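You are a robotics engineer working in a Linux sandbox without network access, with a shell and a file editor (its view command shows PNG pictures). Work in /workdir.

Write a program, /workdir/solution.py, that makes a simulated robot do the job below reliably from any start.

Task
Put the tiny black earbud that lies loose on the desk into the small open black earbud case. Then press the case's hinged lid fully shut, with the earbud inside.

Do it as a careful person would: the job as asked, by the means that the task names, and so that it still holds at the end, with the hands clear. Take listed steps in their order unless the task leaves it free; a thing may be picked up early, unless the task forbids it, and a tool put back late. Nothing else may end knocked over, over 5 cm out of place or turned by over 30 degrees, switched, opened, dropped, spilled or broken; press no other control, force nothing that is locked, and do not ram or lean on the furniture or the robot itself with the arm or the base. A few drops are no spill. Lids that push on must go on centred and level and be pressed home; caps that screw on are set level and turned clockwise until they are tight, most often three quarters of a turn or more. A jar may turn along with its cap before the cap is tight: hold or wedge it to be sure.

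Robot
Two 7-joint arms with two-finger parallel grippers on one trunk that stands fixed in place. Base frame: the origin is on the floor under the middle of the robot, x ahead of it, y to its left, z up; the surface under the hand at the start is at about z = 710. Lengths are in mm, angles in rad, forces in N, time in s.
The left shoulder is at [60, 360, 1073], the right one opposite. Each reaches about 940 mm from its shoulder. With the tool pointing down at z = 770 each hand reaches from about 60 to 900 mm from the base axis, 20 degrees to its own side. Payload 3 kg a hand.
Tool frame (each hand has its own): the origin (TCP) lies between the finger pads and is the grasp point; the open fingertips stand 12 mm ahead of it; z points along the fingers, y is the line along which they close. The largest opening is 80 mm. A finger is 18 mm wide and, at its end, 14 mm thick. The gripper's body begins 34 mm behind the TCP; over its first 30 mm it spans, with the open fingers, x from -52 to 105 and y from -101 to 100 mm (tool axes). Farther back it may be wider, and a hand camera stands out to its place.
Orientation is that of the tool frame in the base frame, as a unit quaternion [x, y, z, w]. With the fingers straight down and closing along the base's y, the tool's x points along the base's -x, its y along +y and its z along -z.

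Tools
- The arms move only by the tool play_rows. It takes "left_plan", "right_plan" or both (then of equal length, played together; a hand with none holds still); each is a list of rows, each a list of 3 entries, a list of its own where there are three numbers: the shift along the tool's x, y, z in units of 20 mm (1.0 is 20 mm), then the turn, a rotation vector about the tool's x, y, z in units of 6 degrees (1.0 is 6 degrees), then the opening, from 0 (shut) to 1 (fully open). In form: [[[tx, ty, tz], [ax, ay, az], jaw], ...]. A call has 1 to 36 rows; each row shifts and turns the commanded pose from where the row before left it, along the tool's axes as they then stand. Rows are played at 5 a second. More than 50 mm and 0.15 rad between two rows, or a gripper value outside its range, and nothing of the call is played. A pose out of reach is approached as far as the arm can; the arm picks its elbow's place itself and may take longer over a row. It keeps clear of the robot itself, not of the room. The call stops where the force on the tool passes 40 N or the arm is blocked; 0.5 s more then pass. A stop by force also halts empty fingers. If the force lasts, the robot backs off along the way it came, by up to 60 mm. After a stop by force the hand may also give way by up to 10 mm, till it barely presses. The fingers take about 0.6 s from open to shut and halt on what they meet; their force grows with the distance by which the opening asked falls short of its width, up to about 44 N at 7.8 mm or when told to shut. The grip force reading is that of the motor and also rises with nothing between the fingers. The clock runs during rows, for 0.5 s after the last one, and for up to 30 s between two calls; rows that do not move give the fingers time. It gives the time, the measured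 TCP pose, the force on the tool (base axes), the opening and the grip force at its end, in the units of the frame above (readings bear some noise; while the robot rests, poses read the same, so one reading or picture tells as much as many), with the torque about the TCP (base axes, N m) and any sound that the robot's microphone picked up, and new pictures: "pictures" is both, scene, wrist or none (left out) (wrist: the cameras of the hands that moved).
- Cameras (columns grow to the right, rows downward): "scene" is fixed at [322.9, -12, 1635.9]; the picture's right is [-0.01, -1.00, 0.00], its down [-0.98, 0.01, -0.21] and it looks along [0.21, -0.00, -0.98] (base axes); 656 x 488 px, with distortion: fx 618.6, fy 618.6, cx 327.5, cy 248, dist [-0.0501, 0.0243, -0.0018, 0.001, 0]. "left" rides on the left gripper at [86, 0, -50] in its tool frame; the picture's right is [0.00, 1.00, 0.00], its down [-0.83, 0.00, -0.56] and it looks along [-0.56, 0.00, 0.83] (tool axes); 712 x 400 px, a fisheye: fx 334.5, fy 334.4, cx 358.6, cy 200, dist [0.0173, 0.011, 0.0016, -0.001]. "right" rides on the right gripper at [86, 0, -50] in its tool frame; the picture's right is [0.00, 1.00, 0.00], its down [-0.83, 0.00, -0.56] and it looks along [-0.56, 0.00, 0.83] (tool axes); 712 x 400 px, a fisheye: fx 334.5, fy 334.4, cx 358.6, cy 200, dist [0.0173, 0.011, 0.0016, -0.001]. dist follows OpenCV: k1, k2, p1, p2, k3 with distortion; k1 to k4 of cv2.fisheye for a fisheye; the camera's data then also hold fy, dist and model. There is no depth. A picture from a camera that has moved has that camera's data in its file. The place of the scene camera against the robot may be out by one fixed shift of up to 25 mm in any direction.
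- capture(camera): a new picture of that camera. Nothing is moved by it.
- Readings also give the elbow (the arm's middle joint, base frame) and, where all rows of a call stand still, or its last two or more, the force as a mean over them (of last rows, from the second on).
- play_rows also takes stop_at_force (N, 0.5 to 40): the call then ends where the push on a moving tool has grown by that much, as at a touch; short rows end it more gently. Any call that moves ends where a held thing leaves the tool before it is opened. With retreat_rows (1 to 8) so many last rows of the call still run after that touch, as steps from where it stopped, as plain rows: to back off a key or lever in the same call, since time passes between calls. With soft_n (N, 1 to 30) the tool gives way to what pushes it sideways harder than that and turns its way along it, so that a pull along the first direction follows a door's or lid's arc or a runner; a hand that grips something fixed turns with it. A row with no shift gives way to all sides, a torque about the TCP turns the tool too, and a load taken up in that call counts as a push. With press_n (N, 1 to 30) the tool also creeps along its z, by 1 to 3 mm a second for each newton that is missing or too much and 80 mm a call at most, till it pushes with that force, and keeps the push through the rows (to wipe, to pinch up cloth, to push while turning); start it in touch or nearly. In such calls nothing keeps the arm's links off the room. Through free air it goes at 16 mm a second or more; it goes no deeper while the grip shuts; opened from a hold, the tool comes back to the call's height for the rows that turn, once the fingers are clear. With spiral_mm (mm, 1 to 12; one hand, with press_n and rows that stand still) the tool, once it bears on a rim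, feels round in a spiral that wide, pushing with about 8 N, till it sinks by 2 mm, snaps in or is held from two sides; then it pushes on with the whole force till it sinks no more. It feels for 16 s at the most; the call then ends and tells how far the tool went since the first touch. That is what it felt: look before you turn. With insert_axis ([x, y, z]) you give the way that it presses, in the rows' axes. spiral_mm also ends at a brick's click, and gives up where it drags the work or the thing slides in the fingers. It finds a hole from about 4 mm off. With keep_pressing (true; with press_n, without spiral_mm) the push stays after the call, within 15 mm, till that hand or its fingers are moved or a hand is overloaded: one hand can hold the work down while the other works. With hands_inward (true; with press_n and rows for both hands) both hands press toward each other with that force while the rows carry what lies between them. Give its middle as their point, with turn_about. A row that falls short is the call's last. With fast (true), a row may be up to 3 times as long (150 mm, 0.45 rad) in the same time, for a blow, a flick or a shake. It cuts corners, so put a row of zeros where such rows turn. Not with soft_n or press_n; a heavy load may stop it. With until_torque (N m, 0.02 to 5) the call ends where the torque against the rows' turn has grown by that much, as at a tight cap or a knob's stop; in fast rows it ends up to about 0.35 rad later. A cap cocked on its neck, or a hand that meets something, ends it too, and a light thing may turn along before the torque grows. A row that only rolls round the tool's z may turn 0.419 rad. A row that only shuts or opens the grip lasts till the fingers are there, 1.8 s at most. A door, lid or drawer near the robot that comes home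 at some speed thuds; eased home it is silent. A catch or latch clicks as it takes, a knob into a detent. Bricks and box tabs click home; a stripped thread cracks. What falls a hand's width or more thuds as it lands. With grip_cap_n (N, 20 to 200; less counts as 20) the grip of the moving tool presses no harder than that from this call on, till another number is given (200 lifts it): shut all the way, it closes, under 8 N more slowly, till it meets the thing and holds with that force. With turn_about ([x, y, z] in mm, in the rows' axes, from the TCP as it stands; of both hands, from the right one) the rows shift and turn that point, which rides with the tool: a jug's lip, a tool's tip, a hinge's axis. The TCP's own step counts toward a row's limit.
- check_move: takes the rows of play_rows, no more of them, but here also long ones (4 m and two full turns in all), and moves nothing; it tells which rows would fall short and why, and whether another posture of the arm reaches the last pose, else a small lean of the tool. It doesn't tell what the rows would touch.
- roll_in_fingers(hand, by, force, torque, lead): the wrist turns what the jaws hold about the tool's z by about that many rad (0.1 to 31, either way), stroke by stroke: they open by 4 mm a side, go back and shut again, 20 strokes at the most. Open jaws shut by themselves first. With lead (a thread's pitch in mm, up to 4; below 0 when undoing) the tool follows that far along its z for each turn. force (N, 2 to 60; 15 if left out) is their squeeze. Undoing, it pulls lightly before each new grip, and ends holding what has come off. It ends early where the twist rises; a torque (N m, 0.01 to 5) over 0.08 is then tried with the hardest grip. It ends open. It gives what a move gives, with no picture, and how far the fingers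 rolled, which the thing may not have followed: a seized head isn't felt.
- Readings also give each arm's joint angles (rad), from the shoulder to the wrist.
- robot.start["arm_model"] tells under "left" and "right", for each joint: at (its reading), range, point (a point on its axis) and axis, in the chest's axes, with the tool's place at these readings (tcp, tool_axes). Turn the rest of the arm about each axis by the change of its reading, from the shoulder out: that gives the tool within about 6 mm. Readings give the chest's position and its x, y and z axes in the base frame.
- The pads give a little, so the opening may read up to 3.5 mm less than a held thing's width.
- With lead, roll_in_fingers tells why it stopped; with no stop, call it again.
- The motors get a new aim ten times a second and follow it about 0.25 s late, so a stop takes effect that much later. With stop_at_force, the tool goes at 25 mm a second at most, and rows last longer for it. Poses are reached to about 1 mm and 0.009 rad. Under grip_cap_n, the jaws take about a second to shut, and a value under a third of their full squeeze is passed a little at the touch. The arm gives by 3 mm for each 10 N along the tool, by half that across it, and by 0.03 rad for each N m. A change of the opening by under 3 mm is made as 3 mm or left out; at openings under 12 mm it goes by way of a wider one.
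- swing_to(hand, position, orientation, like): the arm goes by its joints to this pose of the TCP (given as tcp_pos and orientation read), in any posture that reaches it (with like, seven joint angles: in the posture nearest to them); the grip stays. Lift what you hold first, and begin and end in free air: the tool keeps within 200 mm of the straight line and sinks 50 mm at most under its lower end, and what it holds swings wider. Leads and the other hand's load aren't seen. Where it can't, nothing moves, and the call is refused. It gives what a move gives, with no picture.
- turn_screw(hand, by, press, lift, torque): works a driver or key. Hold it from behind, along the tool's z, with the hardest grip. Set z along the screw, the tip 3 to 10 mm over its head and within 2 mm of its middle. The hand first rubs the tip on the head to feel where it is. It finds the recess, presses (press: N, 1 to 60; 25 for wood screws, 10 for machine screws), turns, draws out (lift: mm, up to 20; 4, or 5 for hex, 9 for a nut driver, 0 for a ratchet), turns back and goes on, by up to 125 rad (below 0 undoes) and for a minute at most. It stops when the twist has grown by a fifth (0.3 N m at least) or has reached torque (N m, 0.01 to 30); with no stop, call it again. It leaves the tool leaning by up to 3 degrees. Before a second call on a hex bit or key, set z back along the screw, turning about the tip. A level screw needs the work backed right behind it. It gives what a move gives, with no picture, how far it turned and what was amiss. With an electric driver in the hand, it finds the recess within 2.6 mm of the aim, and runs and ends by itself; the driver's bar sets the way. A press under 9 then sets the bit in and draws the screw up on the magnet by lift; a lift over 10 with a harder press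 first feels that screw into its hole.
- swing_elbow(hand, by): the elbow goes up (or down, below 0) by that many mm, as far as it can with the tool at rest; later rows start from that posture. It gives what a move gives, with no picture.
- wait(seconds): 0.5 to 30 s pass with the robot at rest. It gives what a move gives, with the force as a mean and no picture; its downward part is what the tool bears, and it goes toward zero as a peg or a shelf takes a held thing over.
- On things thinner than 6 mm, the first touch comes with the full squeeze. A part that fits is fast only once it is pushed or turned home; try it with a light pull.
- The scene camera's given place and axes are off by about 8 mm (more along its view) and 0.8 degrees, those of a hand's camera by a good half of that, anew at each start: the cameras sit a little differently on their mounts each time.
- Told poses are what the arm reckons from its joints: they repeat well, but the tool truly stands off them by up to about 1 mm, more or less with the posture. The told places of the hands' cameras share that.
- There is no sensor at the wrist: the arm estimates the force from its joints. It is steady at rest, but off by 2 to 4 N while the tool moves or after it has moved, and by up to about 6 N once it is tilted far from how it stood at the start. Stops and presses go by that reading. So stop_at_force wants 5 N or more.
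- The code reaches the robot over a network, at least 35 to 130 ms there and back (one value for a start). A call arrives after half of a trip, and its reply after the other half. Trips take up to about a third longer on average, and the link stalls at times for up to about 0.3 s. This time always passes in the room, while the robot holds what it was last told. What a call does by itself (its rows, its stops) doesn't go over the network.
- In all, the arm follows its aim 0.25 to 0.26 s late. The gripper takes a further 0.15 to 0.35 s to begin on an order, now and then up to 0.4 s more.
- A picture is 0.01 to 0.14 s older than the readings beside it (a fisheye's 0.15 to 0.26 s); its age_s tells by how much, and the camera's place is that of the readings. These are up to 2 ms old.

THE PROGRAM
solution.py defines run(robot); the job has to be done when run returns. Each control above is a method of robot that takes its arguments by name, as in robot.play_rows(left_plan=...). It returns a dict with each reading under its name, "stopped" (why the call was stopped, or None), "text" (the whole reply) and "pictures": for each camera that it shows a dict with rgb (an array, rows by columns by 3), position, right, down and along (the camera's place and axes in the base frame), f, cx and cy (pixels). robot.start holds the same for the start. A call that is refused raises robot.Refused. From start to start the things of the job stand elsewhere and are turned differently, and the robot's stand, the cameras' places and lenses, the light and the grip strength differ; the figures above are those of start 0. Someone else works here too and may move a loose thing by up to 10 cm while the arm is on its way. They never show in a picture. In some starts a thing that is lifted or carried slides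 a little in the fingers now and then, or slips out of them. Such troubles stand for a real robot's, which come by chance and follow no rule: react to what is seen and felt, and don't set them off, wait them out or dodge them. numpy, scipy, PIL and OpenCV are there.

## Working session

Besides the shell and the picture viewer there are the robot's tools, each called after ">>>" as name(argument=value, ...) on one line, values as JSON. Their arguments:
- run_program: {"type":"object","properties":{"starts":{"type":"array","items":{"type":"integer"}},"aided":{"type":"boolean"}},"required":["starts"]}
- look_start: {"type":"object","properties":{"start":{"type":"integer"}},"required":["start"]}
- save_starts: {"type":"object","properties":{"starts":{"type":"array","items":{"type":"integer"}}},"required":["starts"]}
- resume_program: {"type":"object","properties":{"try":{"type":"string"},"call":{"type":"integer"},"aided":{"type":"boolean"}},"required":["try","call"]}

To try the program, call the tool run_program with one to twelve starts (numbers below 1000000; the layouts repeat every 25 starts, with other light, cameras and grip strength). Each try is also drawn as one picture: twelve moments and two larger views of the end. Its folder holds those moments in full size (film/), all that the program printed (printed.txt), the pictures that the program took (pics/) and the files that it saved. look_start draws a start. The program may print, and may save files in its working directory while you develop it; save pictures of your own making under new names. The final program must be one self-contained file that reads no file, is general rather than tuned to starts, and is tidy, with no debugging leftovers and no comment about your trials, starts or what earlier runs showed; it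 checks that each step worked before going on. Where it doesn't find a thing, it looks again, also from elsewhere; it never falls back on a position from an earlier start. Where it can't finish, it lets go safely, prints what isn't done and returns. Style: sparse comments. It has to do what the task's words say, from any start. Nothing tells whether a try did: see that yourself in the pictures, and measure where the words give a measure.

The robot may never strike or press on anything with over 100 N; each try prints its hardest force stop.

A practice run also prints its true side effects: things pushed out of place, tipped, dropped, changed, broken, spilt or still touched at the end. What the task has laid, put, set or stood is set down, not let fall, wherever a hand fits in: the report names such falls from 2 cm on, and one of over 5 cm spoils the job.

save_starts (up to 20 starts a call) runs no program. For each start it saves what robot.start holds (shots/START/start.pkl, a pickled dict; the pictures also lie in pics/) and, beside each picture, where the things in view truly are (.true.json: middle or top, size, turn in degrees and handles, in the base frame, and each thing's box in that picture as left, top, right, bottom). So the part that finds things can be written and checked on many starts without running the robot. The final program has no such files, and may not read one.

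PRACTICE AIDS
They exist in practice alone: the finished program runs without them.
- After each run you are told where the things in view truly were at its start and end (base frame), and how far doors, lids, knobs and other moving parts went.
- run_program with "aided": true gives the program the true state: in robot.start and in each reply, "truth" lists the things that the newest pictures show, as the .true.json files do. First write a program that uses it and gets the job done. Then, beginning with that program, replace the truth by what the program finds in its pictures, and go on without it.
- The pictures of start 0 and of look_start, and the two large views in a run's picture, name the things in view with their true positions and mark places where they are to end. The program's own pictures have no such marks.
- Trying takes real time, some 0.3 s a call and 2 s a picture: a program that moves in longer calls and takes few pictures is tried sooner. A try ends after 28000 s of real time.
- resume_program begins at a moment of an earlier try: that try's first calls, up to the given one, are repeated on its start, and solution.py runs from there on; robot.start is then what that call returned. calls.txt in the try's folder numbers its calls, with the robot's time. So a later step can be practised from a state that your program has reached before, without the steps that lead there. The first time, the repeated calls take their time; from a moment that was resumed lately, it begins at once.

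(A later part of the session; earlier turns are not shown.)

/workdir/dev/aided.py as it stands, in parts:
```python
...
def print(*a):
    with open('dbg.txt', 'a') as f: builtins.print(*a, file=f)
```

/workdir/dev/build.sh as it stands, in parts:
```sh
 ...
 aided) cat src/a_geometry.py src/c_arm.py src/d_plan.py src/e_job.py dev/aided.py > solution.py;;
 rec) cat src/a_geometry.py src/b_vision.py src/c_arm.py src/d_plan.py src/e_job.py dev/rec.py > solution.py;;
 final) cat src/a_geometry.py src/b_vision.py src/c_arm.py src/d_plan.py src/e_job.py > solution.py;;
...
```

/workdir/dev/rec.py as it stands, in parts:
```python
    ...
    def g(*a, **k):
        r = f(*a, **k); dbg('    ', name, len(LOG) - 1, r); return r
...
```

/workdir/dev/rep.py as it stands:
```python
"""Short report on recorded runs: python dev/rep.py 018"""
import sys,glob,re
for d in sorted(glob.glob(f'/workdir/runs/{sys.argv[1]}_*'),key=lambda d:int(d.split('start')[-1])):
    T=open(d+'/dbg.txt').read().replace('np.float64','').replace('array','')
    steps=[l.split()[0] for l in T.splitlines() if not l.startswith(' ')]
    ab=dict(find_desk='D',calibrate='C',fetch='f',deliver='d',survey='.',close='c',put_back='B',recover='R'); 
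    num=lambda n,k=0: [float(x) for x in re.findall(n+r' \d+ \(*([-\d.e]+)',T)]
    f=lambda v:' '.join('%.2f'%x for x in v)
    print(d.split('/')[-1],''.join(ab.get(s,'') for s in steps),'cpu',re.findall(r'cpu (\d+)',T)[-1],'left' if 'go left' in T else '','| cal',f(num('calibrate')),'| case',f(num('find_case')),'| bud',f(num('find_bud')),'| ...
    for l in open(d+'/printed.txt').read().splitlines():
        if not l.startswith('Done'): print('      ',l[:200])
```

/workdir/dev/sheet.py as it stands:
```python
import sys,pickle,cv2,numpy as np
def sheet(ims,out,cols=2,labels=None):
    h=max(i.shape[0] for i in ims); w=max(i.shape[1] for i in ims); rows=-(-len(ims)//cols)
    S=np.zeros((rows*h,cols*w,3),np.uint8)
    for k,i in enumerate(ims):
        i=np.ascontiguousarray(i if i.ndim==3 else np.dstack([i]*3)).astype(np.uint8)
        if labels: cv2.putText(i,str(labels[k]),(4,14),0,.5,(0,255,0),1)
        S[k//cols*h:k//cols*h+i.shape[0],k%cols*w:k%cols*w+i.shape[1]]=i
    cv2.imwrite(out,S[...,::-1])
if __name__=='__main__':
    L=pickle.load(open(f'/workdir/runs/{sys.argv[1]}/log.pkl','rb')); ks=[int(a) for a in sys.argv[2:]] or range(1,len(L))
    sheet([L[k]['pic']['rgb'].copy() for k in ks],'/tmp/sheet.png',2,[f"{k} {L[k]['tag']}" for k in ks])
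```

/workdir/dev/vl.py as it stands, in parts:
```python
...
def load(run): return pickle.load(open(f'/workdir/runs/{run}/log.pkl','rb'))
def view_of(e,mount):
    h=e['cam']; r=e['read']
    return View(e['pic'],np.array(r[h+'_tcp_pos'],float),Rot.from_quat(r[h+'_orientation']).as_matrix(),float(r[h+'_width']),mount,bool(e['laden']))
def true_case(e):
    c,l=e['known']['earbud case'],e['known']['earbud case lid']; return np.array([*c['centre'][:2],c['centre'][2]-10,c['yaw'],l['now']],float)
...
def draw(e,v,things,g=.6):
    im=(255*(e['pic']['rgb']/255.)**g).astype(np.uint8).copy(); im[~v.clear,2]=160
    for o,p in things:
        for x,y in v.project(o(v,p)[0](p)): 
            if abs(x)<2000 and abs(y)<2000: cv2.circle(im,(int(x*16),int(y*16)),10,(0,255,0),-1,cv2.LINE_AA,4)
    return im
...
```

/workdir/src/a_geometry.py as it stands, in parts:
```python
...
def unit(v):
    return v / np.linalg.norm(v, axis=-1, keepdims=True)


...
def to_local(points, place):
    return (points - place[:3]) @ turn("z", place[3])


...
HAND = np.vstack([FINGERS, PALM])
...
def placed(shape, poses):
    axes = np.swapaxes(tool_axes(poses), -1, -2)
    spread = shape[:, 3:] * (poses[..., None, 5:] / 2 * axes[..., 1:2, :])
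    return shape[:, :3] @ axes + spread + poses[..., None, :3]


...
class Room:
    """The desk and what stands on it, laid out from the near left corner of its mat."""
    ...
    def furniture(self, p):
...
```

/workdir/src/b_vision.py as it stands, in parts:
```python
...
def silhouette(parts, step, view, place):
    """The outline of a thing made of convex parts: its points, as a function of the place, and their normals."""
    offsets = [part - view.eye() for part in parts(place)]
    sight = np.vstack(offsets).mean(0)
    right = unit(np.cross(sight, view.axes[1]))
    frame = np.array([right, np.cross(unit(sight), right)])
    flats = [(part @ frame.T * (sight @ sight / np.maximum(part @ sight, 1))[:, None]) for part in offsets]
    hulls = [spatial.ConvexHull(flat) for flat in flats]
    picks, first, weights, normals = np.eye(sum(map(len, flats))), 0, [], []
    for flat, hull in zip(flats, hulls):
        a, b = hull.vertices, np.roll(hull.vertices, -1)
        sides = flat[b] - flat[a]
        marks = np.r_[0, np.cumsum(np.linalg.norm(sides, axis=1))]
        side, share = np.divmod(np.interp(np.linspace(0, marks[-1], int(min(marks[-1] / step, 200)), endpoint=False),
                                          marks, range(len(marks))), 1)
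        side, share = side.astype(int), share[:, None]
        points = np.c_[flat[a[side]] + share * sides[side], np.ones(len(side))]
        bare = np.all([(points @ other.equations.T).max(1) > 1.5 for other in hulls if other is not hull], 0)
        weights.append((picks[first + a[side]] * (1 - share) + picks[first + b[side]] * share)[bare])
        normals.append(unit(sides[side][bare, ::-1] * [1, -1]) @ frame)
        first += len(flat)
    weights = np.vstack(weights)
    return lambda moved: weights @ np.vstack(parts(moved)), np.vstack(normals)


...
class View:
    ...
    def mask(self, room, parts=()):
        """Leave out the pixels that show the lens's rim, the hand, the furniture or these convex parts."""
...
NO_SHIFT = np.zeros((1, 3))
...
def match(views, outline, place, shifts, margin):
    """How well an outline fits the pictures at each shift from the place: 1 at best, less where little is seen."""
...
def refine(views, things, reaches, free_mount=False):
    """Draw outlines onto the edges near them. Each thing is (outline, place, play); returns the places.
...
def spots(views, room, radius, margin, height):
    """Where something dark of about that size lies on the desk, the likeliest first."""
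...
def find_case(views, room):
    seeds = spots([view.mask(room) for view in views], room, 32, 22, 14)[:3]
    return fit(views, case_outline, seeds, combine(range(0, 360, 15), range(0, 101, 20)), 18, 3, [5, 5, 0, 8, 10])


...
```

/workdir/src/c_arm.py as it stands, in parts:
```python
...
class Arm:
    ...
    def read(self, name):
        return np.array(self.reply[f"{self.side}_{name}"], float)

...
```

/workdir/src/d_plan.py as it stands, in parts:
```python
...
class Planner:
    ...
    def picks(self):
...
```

```bash
cd /workdir && python - <<'E'
p='src/b_vision.py'; s=open(p).read()
s=s.replace('''        points = np.c_[flat[a[side]] + share * sides[side], np.ones(len(side))]
        bare = np.all([(points @ other.equations.T).max(1) > 1.5 for other in hulls if other is not hull], 0)
        weights.append((picks[first + a[side]] * (1 - share) + picks[first + b[side]] * share)[bare])
        normals.append(unit(sides[side][bare, ::-1] * [1, -1]) @ frame)
''','''        points, outward = flat[a[side]] + share * sides[side], unit(sides[side, ::-1] * [1, -1])
        bare = np.all([((points + way * outward) @ other.equations[:, :2].T + other.equations[:, 2]).max(1) > 0
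                       for other in hulls if other is not hull for way in (0.3, 1.8)], 0)
        weights.append((picks[first + a[side]] * (1 - share) + picks[first + b[side]] * share)[bare])
        normals.append(outward[bare] @ frame)
''')
open(p,'w').write(s)
E
python dev/rep.py 018 | cut -c1-330 | grep -v "^       " ; sed -e 's/np.float64//g; s/array//g; s/\(\.[0-9][0-9]\)[0-9]*/\1/g; s/  */ /g' runs/018_start101/dbg.txt | cut -c1-170; echo; sed -e 's/np.float64//g; s/array//g; s/\(\.[0-9][0-9]\)[0-9]*/\1/g; s/  */ /g' runs/018_start107/dbg.txt | cut -c1-170
```

```text
018_start101 DCfR.f.fdR.d.c.c.BR. cpu 166  | cal 0.93 | case 0.88 0.92 0.95 0.92 0.93 0.91 0.92 0.93 | bud 0.95 0.73 0.49 0.93 0.47 | slip -0.03 0.81 0.93 0.10 0.88 0.90 0.91 0.86 | glint 0.86 | feel -0.3
018_start102 DCfd. cpu 16  | cal 0.92 | case 0.88 | bud 0.96 | slip 0.95 0.78 | glint  | feel
018_start103 DC cpu 2  | cal 0.89 | case  | bud  | slip  | glint  | feel
018_start104 DCfd. cpu 19  | cal 0.93 | case 0.94 | bud 0.96 | slip 0.93 0.92 | glint  | feel
018_start105 DCfd.c.c. cpu 27 left | cal 0.91 0.84 | case 0.93 0.93 0.67 0.95 0.94 | bud 0.94 0.56 | slip 0.95 0.78 0.90 0.94 | glint 0.91 | feel -1.0
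018_start106 DC cpu 2  | cal 0.80 | case  | bud  | slip  | glint  | feel
018_start107 DCfdR.c.c. cpu 33  | cal 0.91 | case 0.90 0.93 0.94 0.94 | bud 0.96 0.52 | slip 0.91 0.92 0.93 0.90 | glint 0.96 | feel -1.0
018_start108 DCf.fd.c.c.B. cpu 94  | cal 0.92 | case 0.94 0.90 0.93 0.92 0.92 0.92 | bud 0.96 0.44 | slip 0.86 0.94 0.93 0.93 0.84 0.65 | glint 1.76 | feel -0.1
find_desk call 0 cpu 1 
 truth [518.0, 112.0, 720.0] 79.0 100.0 [608.0, -72.0, 716.0] 69.0
calibrate call 5 cpu 2 [445. -95. 710. 0.]
 go right ('5', ([ 532., 15., 1022., 0., 20., 44.]))
 truth [518.0, 112.0, 720.0] 79.0 100.0 [608.0, -72.0, 716.0] 69.0
 go right ('5', ([575., -58., 926., 90., 0., 10.]))
 truth [518.0, 112.0, 720.0] 79.0 100.0 [608.0, -72.0, 716.0] 69.0
 calibrate 2 ((0.93), ([442.39, -92.78, 710. , -0.06]))
 find_case 2 ((0.88), ([517.22, 112.27, 710. , 79.19, 98.24]))
 find_bud 2 ((0.95), ([607.62, -72.15, 710. , 71.61]))
fetch call 11 cpu 5 
 go right ('54', ([ 420., 11., 752., -101., 48., 80.]))
 truth [593.0, 98.0, 720.0] 79.0 100.0 [608.0, -72.0, 716.0] 69.0
 slip 3 ((-0.03), (0.13), ([0., 0., 0.]))
recover call 14 cpu 18 
survey call 15 cpu 18 
 go right ('115', ([486., 140., 887., -41., 7., 60.]))
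 truth [593.0, 98.0, 720.0] 79.0 100.0 [608.0, -72.0, 716.0] 69.0
 find_case 4 ((0.91), ([591.75, 97.95, 710. , 78.88, 97.59]))
 find_bud 4 ((0.73), ([608.67, -73.85, 710. , 234.13]))
 go right ('23', ([493., 121., 889., -21., 12., 60.]))
 truth [593.0, 98.0, 720.0] 79.0 100.0 [608.0, -72.0, 716.0] 69.0
 find_bud 5 ((0.48), ([571.85, 114.42, 710. , 76.3 ]))
 go right ('4', ([ 529., 17., 1022., -0., 20., 44.]))
 truth [593.0, 98.0, 720.0] 79.0 100.0 [608.0, -72.0, 716.0] 69.0
 find_bud 6 ((0.92), ([608.47, -72.45, 710. , 73.74]))
fetch call 24 cpu 22 
 go right ('66', ([550., -65., 752., 159., -30., 80.]))
 truth [593.0, 98.0, 720.0] 79.0 100.0 [608.0, -72.0, 716.0] 69.0
 slip 7 ((0.81), (0.0), ([0., 0., 0.]))
survey call 30 cpu 29 
 go right ('34', ([592., -8., 843., 159., 2., 60.]))
 truth [567.0, 2.0, 720.0] 69.0 100.0 [608.0, -72.0, 716.0] 69.0
 find_case 8 ((0.94), ([518.83, 20.58, 710. , 248.96, 92.01]))
fetch call 33 cpu 30 
 go right ('5', ([608., -72., 724., 78., 0., 46.]))
 truth [567.0, 2.0, 720.0] 69.0 100.0 [608.0, -72.0, 716.0] 69.0
 slip 9 ((0.92), (0.00), ([0. , 0.75, 0. ]))
deliver call 40 cpu 32 
 go right ('34', ([515., 22., 735., -21., -36., 14.]))
 truth [567.0, 2.0, 720.0] 69.0 100.0 [504.0, 26.0, 749.0] -21.0
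 slip 10 ((0.10), (0.16), ([0., 0., 0.]))
recover call 43 cpu 35 
survey call 44 cpu 35 
 go right ('50', ([458., 44., 830., -21., -13., 14.]))
 truth [567.0, 2.0, 720.0] 69.0 100.0 [459.0, 43.0, 820.0] -21.0
 find_case 11 ((0.92), ([568.75, 1.6 , 710. , 68.84, 101.93]))
deliver call 47 cpu 37 
 go right ('13', ([571., 1., 730., -21., 12., 14.]))
 truth [567.0, 2.0, 720.0] 69.0 100.0 [573.0, 0.0, 746.0] -21.0
 slip 12 ((0.88), (0.0), ([-1.5 , 0.75, 0. ]))
 STOP 52 stopped in row 5 (right hand): the force on the tool changed by as much as was asked; the commanded pose now lies on the row's line, as far along as the tool got
survey call 54 cpu 40 
 go right ('30', ([555., -30., 814., 69., -8., 60.]))
 truth [567.0, 2.0, 720.0] 69.0 100.0 [567.0, 2.0, 720.0] -21.0
 find_case 13 ((0.92), ([567.21, 2.21, 710. , 68.46, 100.44]))
 find_bud 13 ((0.47), ([ 544.22, -100.57, 714. , 0.82]))
 glint 13 0.86
close call 57 cpu 42 
 go right ('12', ([531., -27., 785., 108., 0., 80.]))
 truth [567.0, 2.0, 720.0] 69.0 100.0 [567.0, 2.0, 720.0] -21.0
 slip 14 ((0.90), (0.0), ([0., 0., 0.]))
 feel -0.3
survey call 68 cpu 43 
 go right ('23', ([575., -22., 816., 108., -3., 60.]))
 truth [561.0, 3.0, 720.0] 65.0 55.3 [561.0, 3.0, 720.0] -25.0
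 find_case 15 ((0.91), ([561.3 , 2.3 , 710. , 64.64, 55.08]))
close call 71 cpu 44 
 go right ('13', ([608., -15., 781., 65., -18., 80.]))
 truth [561.0, 3.0, 720.0] 65.0 55.3 [561.0, 3.0, 720.0] -25.0
 slip 16 ((0.91), (0.00), ([0. , 0.75, 0. ]))
 heard: click
survey call 78 cpu 46 
 go right ('28', ([546., -29., 814., 65., -8., 60.]))
 truth [562.0, 3.0, 720.0] 65.0 -0.0 [562.0, 3.0, 720.0] -25.0
 find_case 17 ((0.92), ([561.44, 3.02, 710. , 66.48, -5.07]))
put_back call 81 cpu 46 
 go right ('166', ([470., 69., 764., 60., -24., 58.]))
 truth [562.0, 3.0, 720.0] 65.0 -0.0 [562.0, 3.0, 720.0] -25.0
 slip 18 ((0.85), (0.0), ([ 0. , -0.75, 0. ]))
 STOP 89 stopped in row 2 (right hand): the force on the tool changed by as much as was asked; the commanded pose now lies on the row's line, as far along as the tool got
recover call 89 cpu 165 
survey call 91 cpu 165 
 go right ('29', ([544., -28., 814., 60., -8., 60.]))
 truth [486.0, 96.0, 720.0] 60.0 -0.0 [486.0, 97.0, 720.0] -29.0
 find_case 19 ((0.92), ([485.43, 96.63, 710. , 59.26, -7.26]))
None call 94 cpu 166 
 go right ('7', ([ 390., -440., 1080., -0., 0., 80.]))

find_desk call 0 cpu 1 
 truth [608.0, 5.0, 720.0] -133.0 100.0 [683.0, 115.0, 716.0] -28.0
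calibrate call 5 cpu 2 [450. -40. 710. 0.]
 go right ('6', ([ 537., 70., 1022., 0., 20., 44.]))
 truth [608.0, 5.0, 720.0] -133.0 100.0 [683.0, 115.0, 716.0] -28.0
 go right ('5', ([580., -3., 926., 90., 0., 10.]))
 truth [608.0, 5.0, 720.0] -133.0 100.0 [683.0, 115.0, 716.0] -28.0
 calibrate 2 ((0.90), ([443.29, -42.82, 710. , 0.02]))
 find_case 2 ((0.89), ([608.21, 5.12, 710. , 227.71, 100.46]))
 find_bud 2 ((0.96), ([683.74, 115.41, 710. , 329.94]))
fetch call 11 cpu 5 
 go right ('159', ([664., 106., 725., -66., 10., 80.]))
 truth [608.0, 5.0, 720.0] -133.0 100.0 [683.0, 115.0, 716.0] -28.0
 slip 3 ((0.91), (0.0), ([-0.75, -1.5 , 0. ]))
deliver call 18 cpu 18 
 go right ('23', ([607., 6., 730., 138., 6., 21.]))
 truth [608.0, 5.0, 720.0] -133.0 100.0 [606.0, 8.0, 747.0] 165.0
 slip 4 ((0.92), (0.00), ([0., 0., 0.]))
 STOP 24 stopped in row 4 (right hand): the held thing left the tool; the commanded pose is now the measured one | clock: 78.5 / left_tcp_pos: [389.8, 439.9, 1079.8] / le
recover call 24 cpu 27 
survey call 27 cpu 27 
 go right ('25', ([591., -14., 816., 48., -3., 60.]))
 truth [609.0, 5.0, 720.0] -133.0 100.0 [611.0, -1.0, 720.0] 137.0
 find_case 5 ((0.92), ([608.89, 5.41, 710. , 227.53, 100.57]))
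 find_bud 5 ((0.52), ([503.15, -51.84, 714. , -9.36]))
 glint 5 0.96
close call 30 cpu 29 
 go right ('2', ([595., 18., 785., 68., 0., 0.]))
 truth [609.0, 5.0, 720.0] -133.0 100.0 [611.0, -1.0, 720.0] 137.0
 slip 6 ((0.92), (0.0), ([0., 0., 0.]))
 feel -1.0
survey call 42 cpu 29 
 go right ('8', ([610., 8., 820., 68., 12., 60.]))
 truth [617.0, -4.0, 720.0] -126.0 41.0 [620.0, -10.0, 720.0] 144.0
 find_case 7 ((0.93), ([616.9 , -3.64, 710. , 233.98, 40.8 ]))
close call 45 cpu 30 
 go right ('2', ([622., -8., 777., 84., 0., 0.]))
 truth [617.0, -4.0, 720.0] -126.0 41.0 [620.0, -10.0, 720.0] 144.0
 slip 8 ((0.89), (0.00), ([0., 0., 0.]))
 heard: click
survey call 51 cpu 32 
 go right ('17', ([615., -20., 818., 84., 2., 60.]))
 truth [616.0, -3.0, 720.0] -126.0 -0.0 [619.0, -9.0, 720.0] 144.0
 find_case 9 ((0.94), ([616.23, -2.36, 710. , 54.17, -7.25]))
None call 54 cpu 33 
 go right ('8', ([ 390., -440., 1080., 0., 0., 80.]))
```

```bash
cd /workdir/dev && export OMP_NUM_THREADS=1 OPENBLAS_NUM_THREADS=1 && cat > c12.py <<'E'
from vl import *
L=load('018_start101'); e=L[8]; room=Room(e['corner']); v=view_of(e,e['mount']).mask(room)
c=true_case(e); print(spots([v],room,32,22,14), e['case'])
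print(find_case([v],room), match([v],case_outline,refine([v],[(case_outline,c,[5,5,0,8,10])],(2,1,.7))[0],NO_SHIFT,1))
ims=[draw(e,v,[(case_outline,c)]),draw(e,v,[(case_outline,np.array([518.83,20.58,710,248.96,92]))])]
sheet(ims,'/tmp/sheet.png',2)
for corner,poses in (([442.5,-92.5,710,0],[[486,96,727,60,-24,36],[470.,69,764,60,-24,58],[486.,140,887,-41,7,60],[420,11,752,-101,48,80]]),([442.5,-42.5,710,0],[[663.3,104.5,725,-66,10,80],[663.3,104.5,755,-66,10,21]])):
    room.corner=np.array(corner)
    for p in poses:
        P=placed(HAND,np.array(p,float)); g=room.furniture(to_local(P,room.corner)); o=np.argsort(g)[:3]
        print(p,[(g[i].round(1),HAND[i,:3].round(0),to_local(P[i],room.corner).round(0)) for i in o])
E
python c12.py; grep -n "" ../runs/018_start101/calls.txt | sed -n '82,92p' | cut -c1-200
```

```text
[array([547.5 ,  12.11, 710.  ]), array([715.59, 101.93, 710.  ]), array([ 640.37, -107.99,  714.  ]), array([646.75, 246.  , 710.  ]), array([442.46, -20.78, 710.  ]), array([610.65, 150.04, 710.  ])] [562.76   3.39 710.    72.98  97.59]
(np.float64(0.6915269579206194), array([536.85,  13.46, 710.  , 249.08,  32.82])) [0.93]
[486, 96, 727, 60, -24, 36] [(np.float64(10.3), array([ -28.,  -35., -112.]), array([ 64., 154., 131.])), (np.float64(13.9), array([-21., -55., -84.]), array([ 83., 148., 103.])), (np.float64(14.2), array([ -21.,  -39., -101.]), array([ 66., 150., 118.]))]
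[470.0, 69, 764, 60, -24, 58] [(np.float64(17.9), array([-53., -17., -60.]), array([ 54., 174., 130.])), (np.float64(19.4), array([-53., -17., -47.]), array([ 57., 178., 118.])), (np.float64(19.9), array([-53., -17., -72.]), array([ 52., 169., 142.]))]
[486.0, 140, 887, -41, 7, 60] [(np.float64(24.3), array([-21.,  86., -34.]), array([119., 281., 208.])), (np.float64(26.3), array([-21., 102., -34.]), array([129., 293., 208.])), (np.float64(29.3), array([-21.,  71., -34.]), array([109., 269., 208.]))]
[420, 11, 752, -101, 48, 80] [(np.float64(79.7), array([106.,  15., -50.]), array([ -1., 134., 154.])), (np.float64(84.1), array([ 89.,  15., -50.]), array([ -4., 123., 142.])), (np.float64(88.1), array([ 21., 102., -34.]), array([75., 73., 80.]))]
[663.3, 104.5, 725, -66, 10, 80] [(np.float64(3.7), array([ -28.,   35., -156.]), array([275., 111., 164.])), (np.float64(3.7), array([ -21.,   71., -118.]), array([302., 138., 128.])), (np.float64(6.1), array([ -21.,   55., -118.]), array([288., 132., 128.]))]
[663.3, 104.5, 755, -66, 10, 21] [(np.float64(1.8), array([ -21.,   71., -118.]), array([302., 138., 158.])), (np.float64(4.2), array([ -21.,   55., -118.]), array([288., 132., 158.])), (np.float64(5.0), array([ -21.,   86., -118.]), array([316., 144., 158.]))]
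82:82 223.3 s play_rows
83:83 224.4 s wait
84:84 224.5 s capture
85:85 225.6 s play_rows
86:86 228.0 s play_rows
87:87 231.6 s play_rows
88:88 236.2 s play_rows
89:89 237.2 s play_rows
90:90 238.3 s wait
91:91 239.9 s play_rows
92:92 243.9 s play_rows
```

View /tmp/sheet.png

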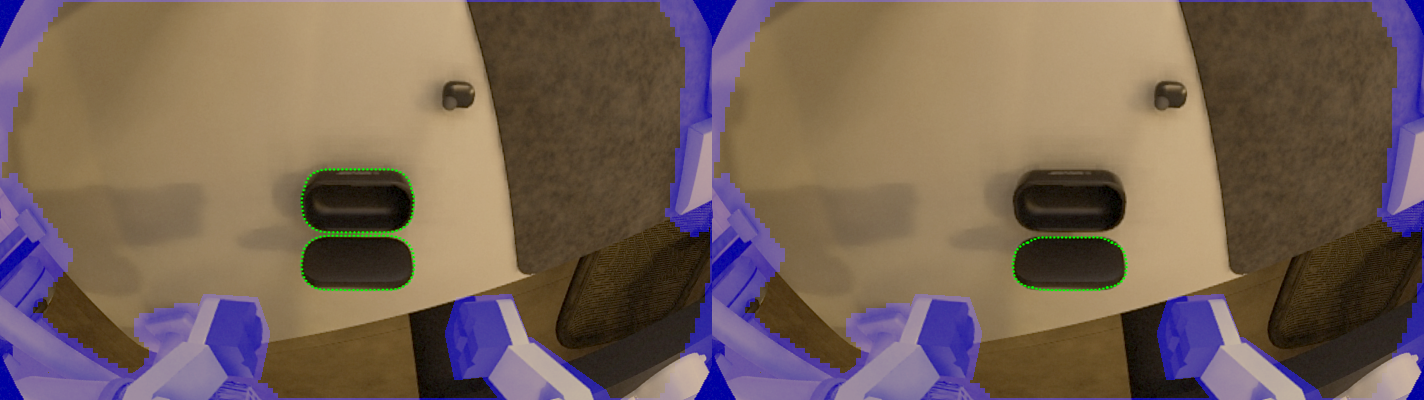

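```bash
cd /workdir; cat dev/build.sh; wc -l src/*.py; cat src/a_geometry.py
```

```text
#!/bin/bash
cd /workdir
case $1 in
 aided) cat src/a_geometry.py src/c_arm.py src/d_plan.py src/e_job.py dev/aided.py > solution.py;;
 rec) cat src/a_geometry.py src/b_vision.py src/c_arm.py src/d_plan.py src/e_job.py dev/rec.py > solution.py;;
 final) cat src/a_geometry.py src/b_vision.py src/c_arm.py src/d_plan.py src/e_job.py > solution.py;;
esac
wc -l solution.py
  265 src/a_geometry.py
  290 src/b_vision.py
  126 src/c_arm.py
  403 src/d_plan.py
  323 src/e_job.py
 1407 total
"""Put the loose earbud into its open case, then press the lid shut.

Lengths are in mm and angles in degrees. The place of a thing is [x, y, z, yaw], with the lid's
angle added for the case. A hand pose is [x, y, z, yaw, pitch, opening].
"""
import functools
import itertools

import cv2
import numpy as np
from scipy import ndimage, optimize, signal, sparse, spatial
from scipy.spatial.transform import Rotation

DESK = 710.0
MAT = 4.0

CASE_HALF = np.array([32.65, 17.65])
CASE_CORNER, CASE_WALL, CASE_FLOOR, CASE_RIM = 14.0, 2.4, 3.5, 20.0
HINGE = np.array([0.0, 17.2, CASE_RIM])
LID, LID_LENGTH, LID_OPEN = 12.3, 36.0, 100.0
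UPRIGHT, LEANING = 58, 48  # a lid that stands steeper than the first is drawn over to the second
BUD_RADIUS, BUD_HEIGHT = 9.0, 12.0

RELEASE = 5.0  # the jaws open by this much to let go inside the case
ROOMY, TIGHT, GRAZING = 22.0, 7.0, 3.0  # distances from the furniture: wanted, usual least, last resort

SPAN = np.array([1, 1, 1, 2.7, 3, 0.3])
BARRED = 1e6
RANDOM = np.random.default_rng(0)


class Retry(Exception):
    """A step did not work; look again and start it anew."""


class OutOfReach(Retry):
    """The working hand has no safe way to do a step."""


# ---------------------------------------------------------------- geometry

def unit(v):
    return v / np.linalg.norm(v, axis=-1, keepdims=True)


def wrap(angle, period=360):
    return (angle + period / 2) % period - period / 2


def combine(*choices):
    return np.stack(np.meshgrid(*choices, indexing="ij"), -1).reshape(-1, len(choices)).astype(float)


def heading(angle):
    return np.stack([np.cos(np.radians(angle)), np.sin(np.radians(angle))], -1)


def turn(axis, angle):
    c, s = heading(angle)
    return np.array([[c, -s, 0], [s, c, 0], [0, 0, 1]] if axis == "z" else [[1, 0, 0], [0, c, -s], [0, s, c]])


def to_world(points, place):
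    return points @ turn("z", place[3]).T + place[:3]


def to_local(points, place):
    return (points - place[:3]) @ turn("z", place[3])


def attach(poses, place):
    """Poses given in a thing's frame, in the base frame."""
    return np.concatenate([to_world(poses[..., :3], place), poses[..., 3:] + [place[3], 0, 0]], -1)


def tool_axes(pose):
    yaw, pitch = np.radians(pose[..., 3]), np.radians(pose[..., 4])
    c, s, level, lean = np.cos(yaw), np.sin(yaw), np.cos(pitch), np.sin(pitch)
    columns = ([-c * level, -s * level, lean], [-s, c, 0 * c], [-c * lean, -s * lean, -level])
    return np.stack([np.stack(column, -1) for column in columns], -1)


def shifted(poses, by):
    return poses + np.concatenate([by, np.zeros_like(by)], -1)


def raised(poses, by):
    return poses + [0, 0, by, 0, 0, 0]


def opened(poses, opening):
    return poses * [1, 1, 1, 1, 1, 0] + [0, 0, 0, 0, 0, opening]


def span(a, b):
    """About how far the hand's outer parts go between two poses."""
    return np.linalg.norm((b - a) * SPAN, axis=-1)


def between(path, step):
    """Evenly spaced poses along the path or paths, without the first."""
    legs = [np.linspace(a, b, int(span(a, b).max(initial=0) // step) + 2)[1:] for a, b in zip(path[:-1], path[1:])]
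    return np.concatenate([np.asarray(path)[:0], *legs])


def box_points(low, high, step):
    points = combine(*(np.linspace(a, b, int((b - a) / step) + 2) for a, b in zip(low, high)))
    return points[((points == low) | (points == high)).any(1)]


def circle(radius, z, count):
    angle = np.linspace(0, 2 * np.pi, count, endpoint=False)
    return np.c_[radius * np.cos(angle), radius * np.sin(angle), np.full(count, z)]


def box_gap(points, low, high, corner=0.0):
    """Signed distance from a box whose upright edges are rounded."""
    x, y, z = np.moveaxis(np.maximum(np.subtract(low, points), np.subtract(points, high)), -1, 0)
    return edge_gap(edge_gap(x + corner, y + corner) - corner, z)


def rod_gap(points, a, b, radius, far_radius=None):
    length = np.linalg.norm(np.subtract(b, a))
    offset = points - a
    along = offset @ np.subtract(b, a) / length
    across = np.sqrt(np.maximum((offset ** 2).sum(-1) - along ** 2, 0))
    across -= np.interp(along, [0, length], [radius, far_radius or radius])
    return edge_gap(across, np.maximum(-along, along - length))


def edge_gap(a, b):
    return np.hypot(np.maximum(a, 0), np.maximum(b, 0)) + np.minimum(np.maximum(a, b), 0)


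def lid_gap(points, case):
    shut = (to_local(points, case) - HINGE) @ turn("x", -case[4]) + HINGE
    return box_gap(shut, [-CASE_HALF[0], HINGE[1] - LID_LENGTH, CASE_RIM], [*CASE_HALF, CASE_RIM + LID], CASE_CORNER)


def case_gap(points, case):
    gap = np.linalg.norm(points - case[:3], axis=-1) - 75
    near = gap < 30
    local, inner = to_local(points[near], case), CASE_HALF - CASE_WALL
    body = np.maximum(box_gap(local, [*-CASE_HALF, 0], [*CASE_HALF, CASE_RIM], CASE_CORNER),
                      -box_gap(local, [*-inner, CASE_FLOOR], [*inner, 99], CASE_CORNER - CASE_WALL))
    gap[near] = np.minimum(body, lid_gap(points[near], case))
    return gap


def bud_gap(points, bud):
    return rod_gap(points, bud[:3], bud[:3] + [0, 0, BUD_HEIGHT], BUD_RADIUS)


# ---------------------------------------------------------------- the hand's shape, in the tool frame

def marked(points, side):
    """Points with a fourth entry: 1 or -1 on a finger, 0 where they don't move with the jaws."""
    return np.c_[points * [1, side or 1, 1], np.full(len(points), side)]


FINGER_TIP = box_points([-8.75, 0, -4.6], [8.75, 14.3, 12], 4.5)
FINGER_LINK = np.array([(x, 12 + out * 10 + y, -4.6 - back) for x, y, back, out in
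                        ((x, y, back, min(back / 16.4, 1)) for x, y, back in
                         box_points([-10.5, -4, 3], [10.5, 4.5, 29], 7))])
FINGERS = np.vstack([marked(part, side) for side in (1, -1) for part in (FINGER_TIP, FINGER_LINK)])
TIP_SKIN = np.vstack([marked(box_points([-8.75, 0, -4.6], [8.75, 14.3, 12], 0.8), side) for side in (1, -1)])
PALM = marked(np.vstack([
    box_points([-21, -102, -118], [21, 102, -34], 17),
    box_points([-53, -17, -85], [-30, 17, -47], 18),
    box_points([72, -15, -85], [106, 15, -50], 18),
    box_points([-22, -92, -160], [22, -45, -118], 24),
    np.linspace([25, 0, -103], [75, 0, -80], 5),
    circle(33, -95, 10),
    *(circle(45, z, 14) for z in range(-112, -300, -22))]), 0)
HAND = np.vstack([FINGERS, PALM])
CAMERA, SIGHT = np.array([86, 0, -50]), np.array([-0.56, 0, 0.83])


def placed(shape, poses):
    axes = np.swapaxes(tool_axes(poses), -1, -2)
    spread = shape[:, 3:] * (poses[..., None, 5:] / 2 * axes[..., 1:2, :])
    return shape[:, :3] @ axes + spread + poses[..., None, :3]


def least(gap, shape, poses):
    """The smallest gap of any point of the shape, for each pose."""
    flat = poses.reshape(-1, 6)
    gaps = [gap(placed(shape, flat[i:i + 200])).min(1) for i in range(0, len(flat), 200)]
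    return np.concatenate(gaps or [[]]).reshape(poses.shape[:-1])


def tip_drop(pitch):
    """How far the lowest corner of a finger lies under the TCP."""
    return 12 * np.cos(np.radians(pitch)) + 8.75 * np.abs(np.sin(np.radians(pitch)))


# ---------------------------------------------------------------- the workstation

class Room:
    """The desk and what stands on it, laid out from the near left corner of its mat."""

    FRONT, LEFT, MAT_DEPTH = -4.5, 397.5, 338.5
    MIC = np.array([121.5, 216.5, 149.5])
    MIC_AXIS = np.array([-0.385, -0.894, -0.232])
    CELL, FIRST_CELL = 8.0, np.array([-400, -480, -10])

    def __init__(self, corner):
        self.corner = corner
        cells = np.moveaxis(np.indices((135, 150, 85)), 0, -1) * self.CELL + self.FIRST_CELL
        self.field = np.array([self.furniture(layer) for layer in cells], np.float32)

    def furniture(self, p):
        mic, axis = self.MIC, self.MIC_AXIS
        return np.min([
            rod_gap(p, mic + 75 * axis, mic + 63 * axis, 21, 28),
            rod_gap(p, mic + 63 * axis, mic - 65 * axis, 28),
            rod_gap(p, mic - 60 * axis, mic - 130 * axis, 20),
            rod_gap(p, [157, 310, 178], [258, 357, 174], 19),  # the microphone's boom
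            rod_gap(p, [33, 325, 90], [248, 352, 115], 15),
            rod_gap(p, [33, 325, 0], [33, 325, 110], 20),
            rod_gap(p, [248, 352, 90], [248, 352, 195], 20),
            box_gap(p, [-18, 285, -20], [65, 361, 20]),
            rod_gap(p, [318.5, 98.5, 0], [318.5, 98.5, 172], 31, 42),  # tumbler
            box_gap(p, [160, 385, -20], [255, 570, 192]),  # headset
            box_gap(p, [2, -600, -20], [228, -162, 28]),  # keyboard
            box_gap(p, [342, -900, -20], [800, 22, 165]),  # phone, monitors and their riser
            box_gap(p, [362, -900, -20], [800, 152, 100]),
            box_gap(p, [447, -900, 220], [800, 158, 700]),
            box_gap(p, [455, 220, -20], [800, 370, 280])], 0)  # lamp

    def gap(self, points):
        cells = np.moveaxis((to_local(points, self.corner) - self.FIRST_CELL) / self.CELL, -1, 0)
        return ndimage.map_coordinates(self.field, cells, order=1, mode="nearest", prefilter=False)

    def mat_gap(self, points):
        return box_gap(to_local(points, self.corner), [0, -900, -400], [self.MAT_DEPTH, 0, MAT], 8)

    def ground_gap(self, points):
        """Distance from the desk top, the mat and the robot's own shelf."""
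        gap = points[..., 2] - DESK
        low = gap < 60
        desk = edge_gap(gap[low], -3 - self.from_edge(points[low]))
        shelf = box_gap(points[low], [-500, -900, 0], [185, 900, 742])
        gap[low] = np.min([desk, self.mat_gap(points[low]), shelf], 0)
        return gap

    def sky(self, place):
        """How much room there is above a place."""
        return self.gap(place[:3] + np.outer([70, 110, 150, 190], [0, 0, 1])).min()

    def bay(self):
        """Points of the bare desk with plenty of room above them."""
        points = to_world(combine(range(40, 180, 10), range(45, 200, 10), [0]), self.corner)
        return points[[self.sky(point) > 62 for point in points], :2]

    def from_mat_edge(self, points):
        return np.abs(self.mat_gap(points * [1, 1, 0] + [0, 0, DESK - 200]))

    def level(self, points):
        return DESK + MAT * (self.mat_gap(points * [1, 1, 0] + [0, 0, DESK]) < 0)

    def from_edge(self, points):
        local = to_local(points, self.corner)
        return np.minimum(local[..., 0] - self.FRONT, self.LEFT - local[..., 1])
```

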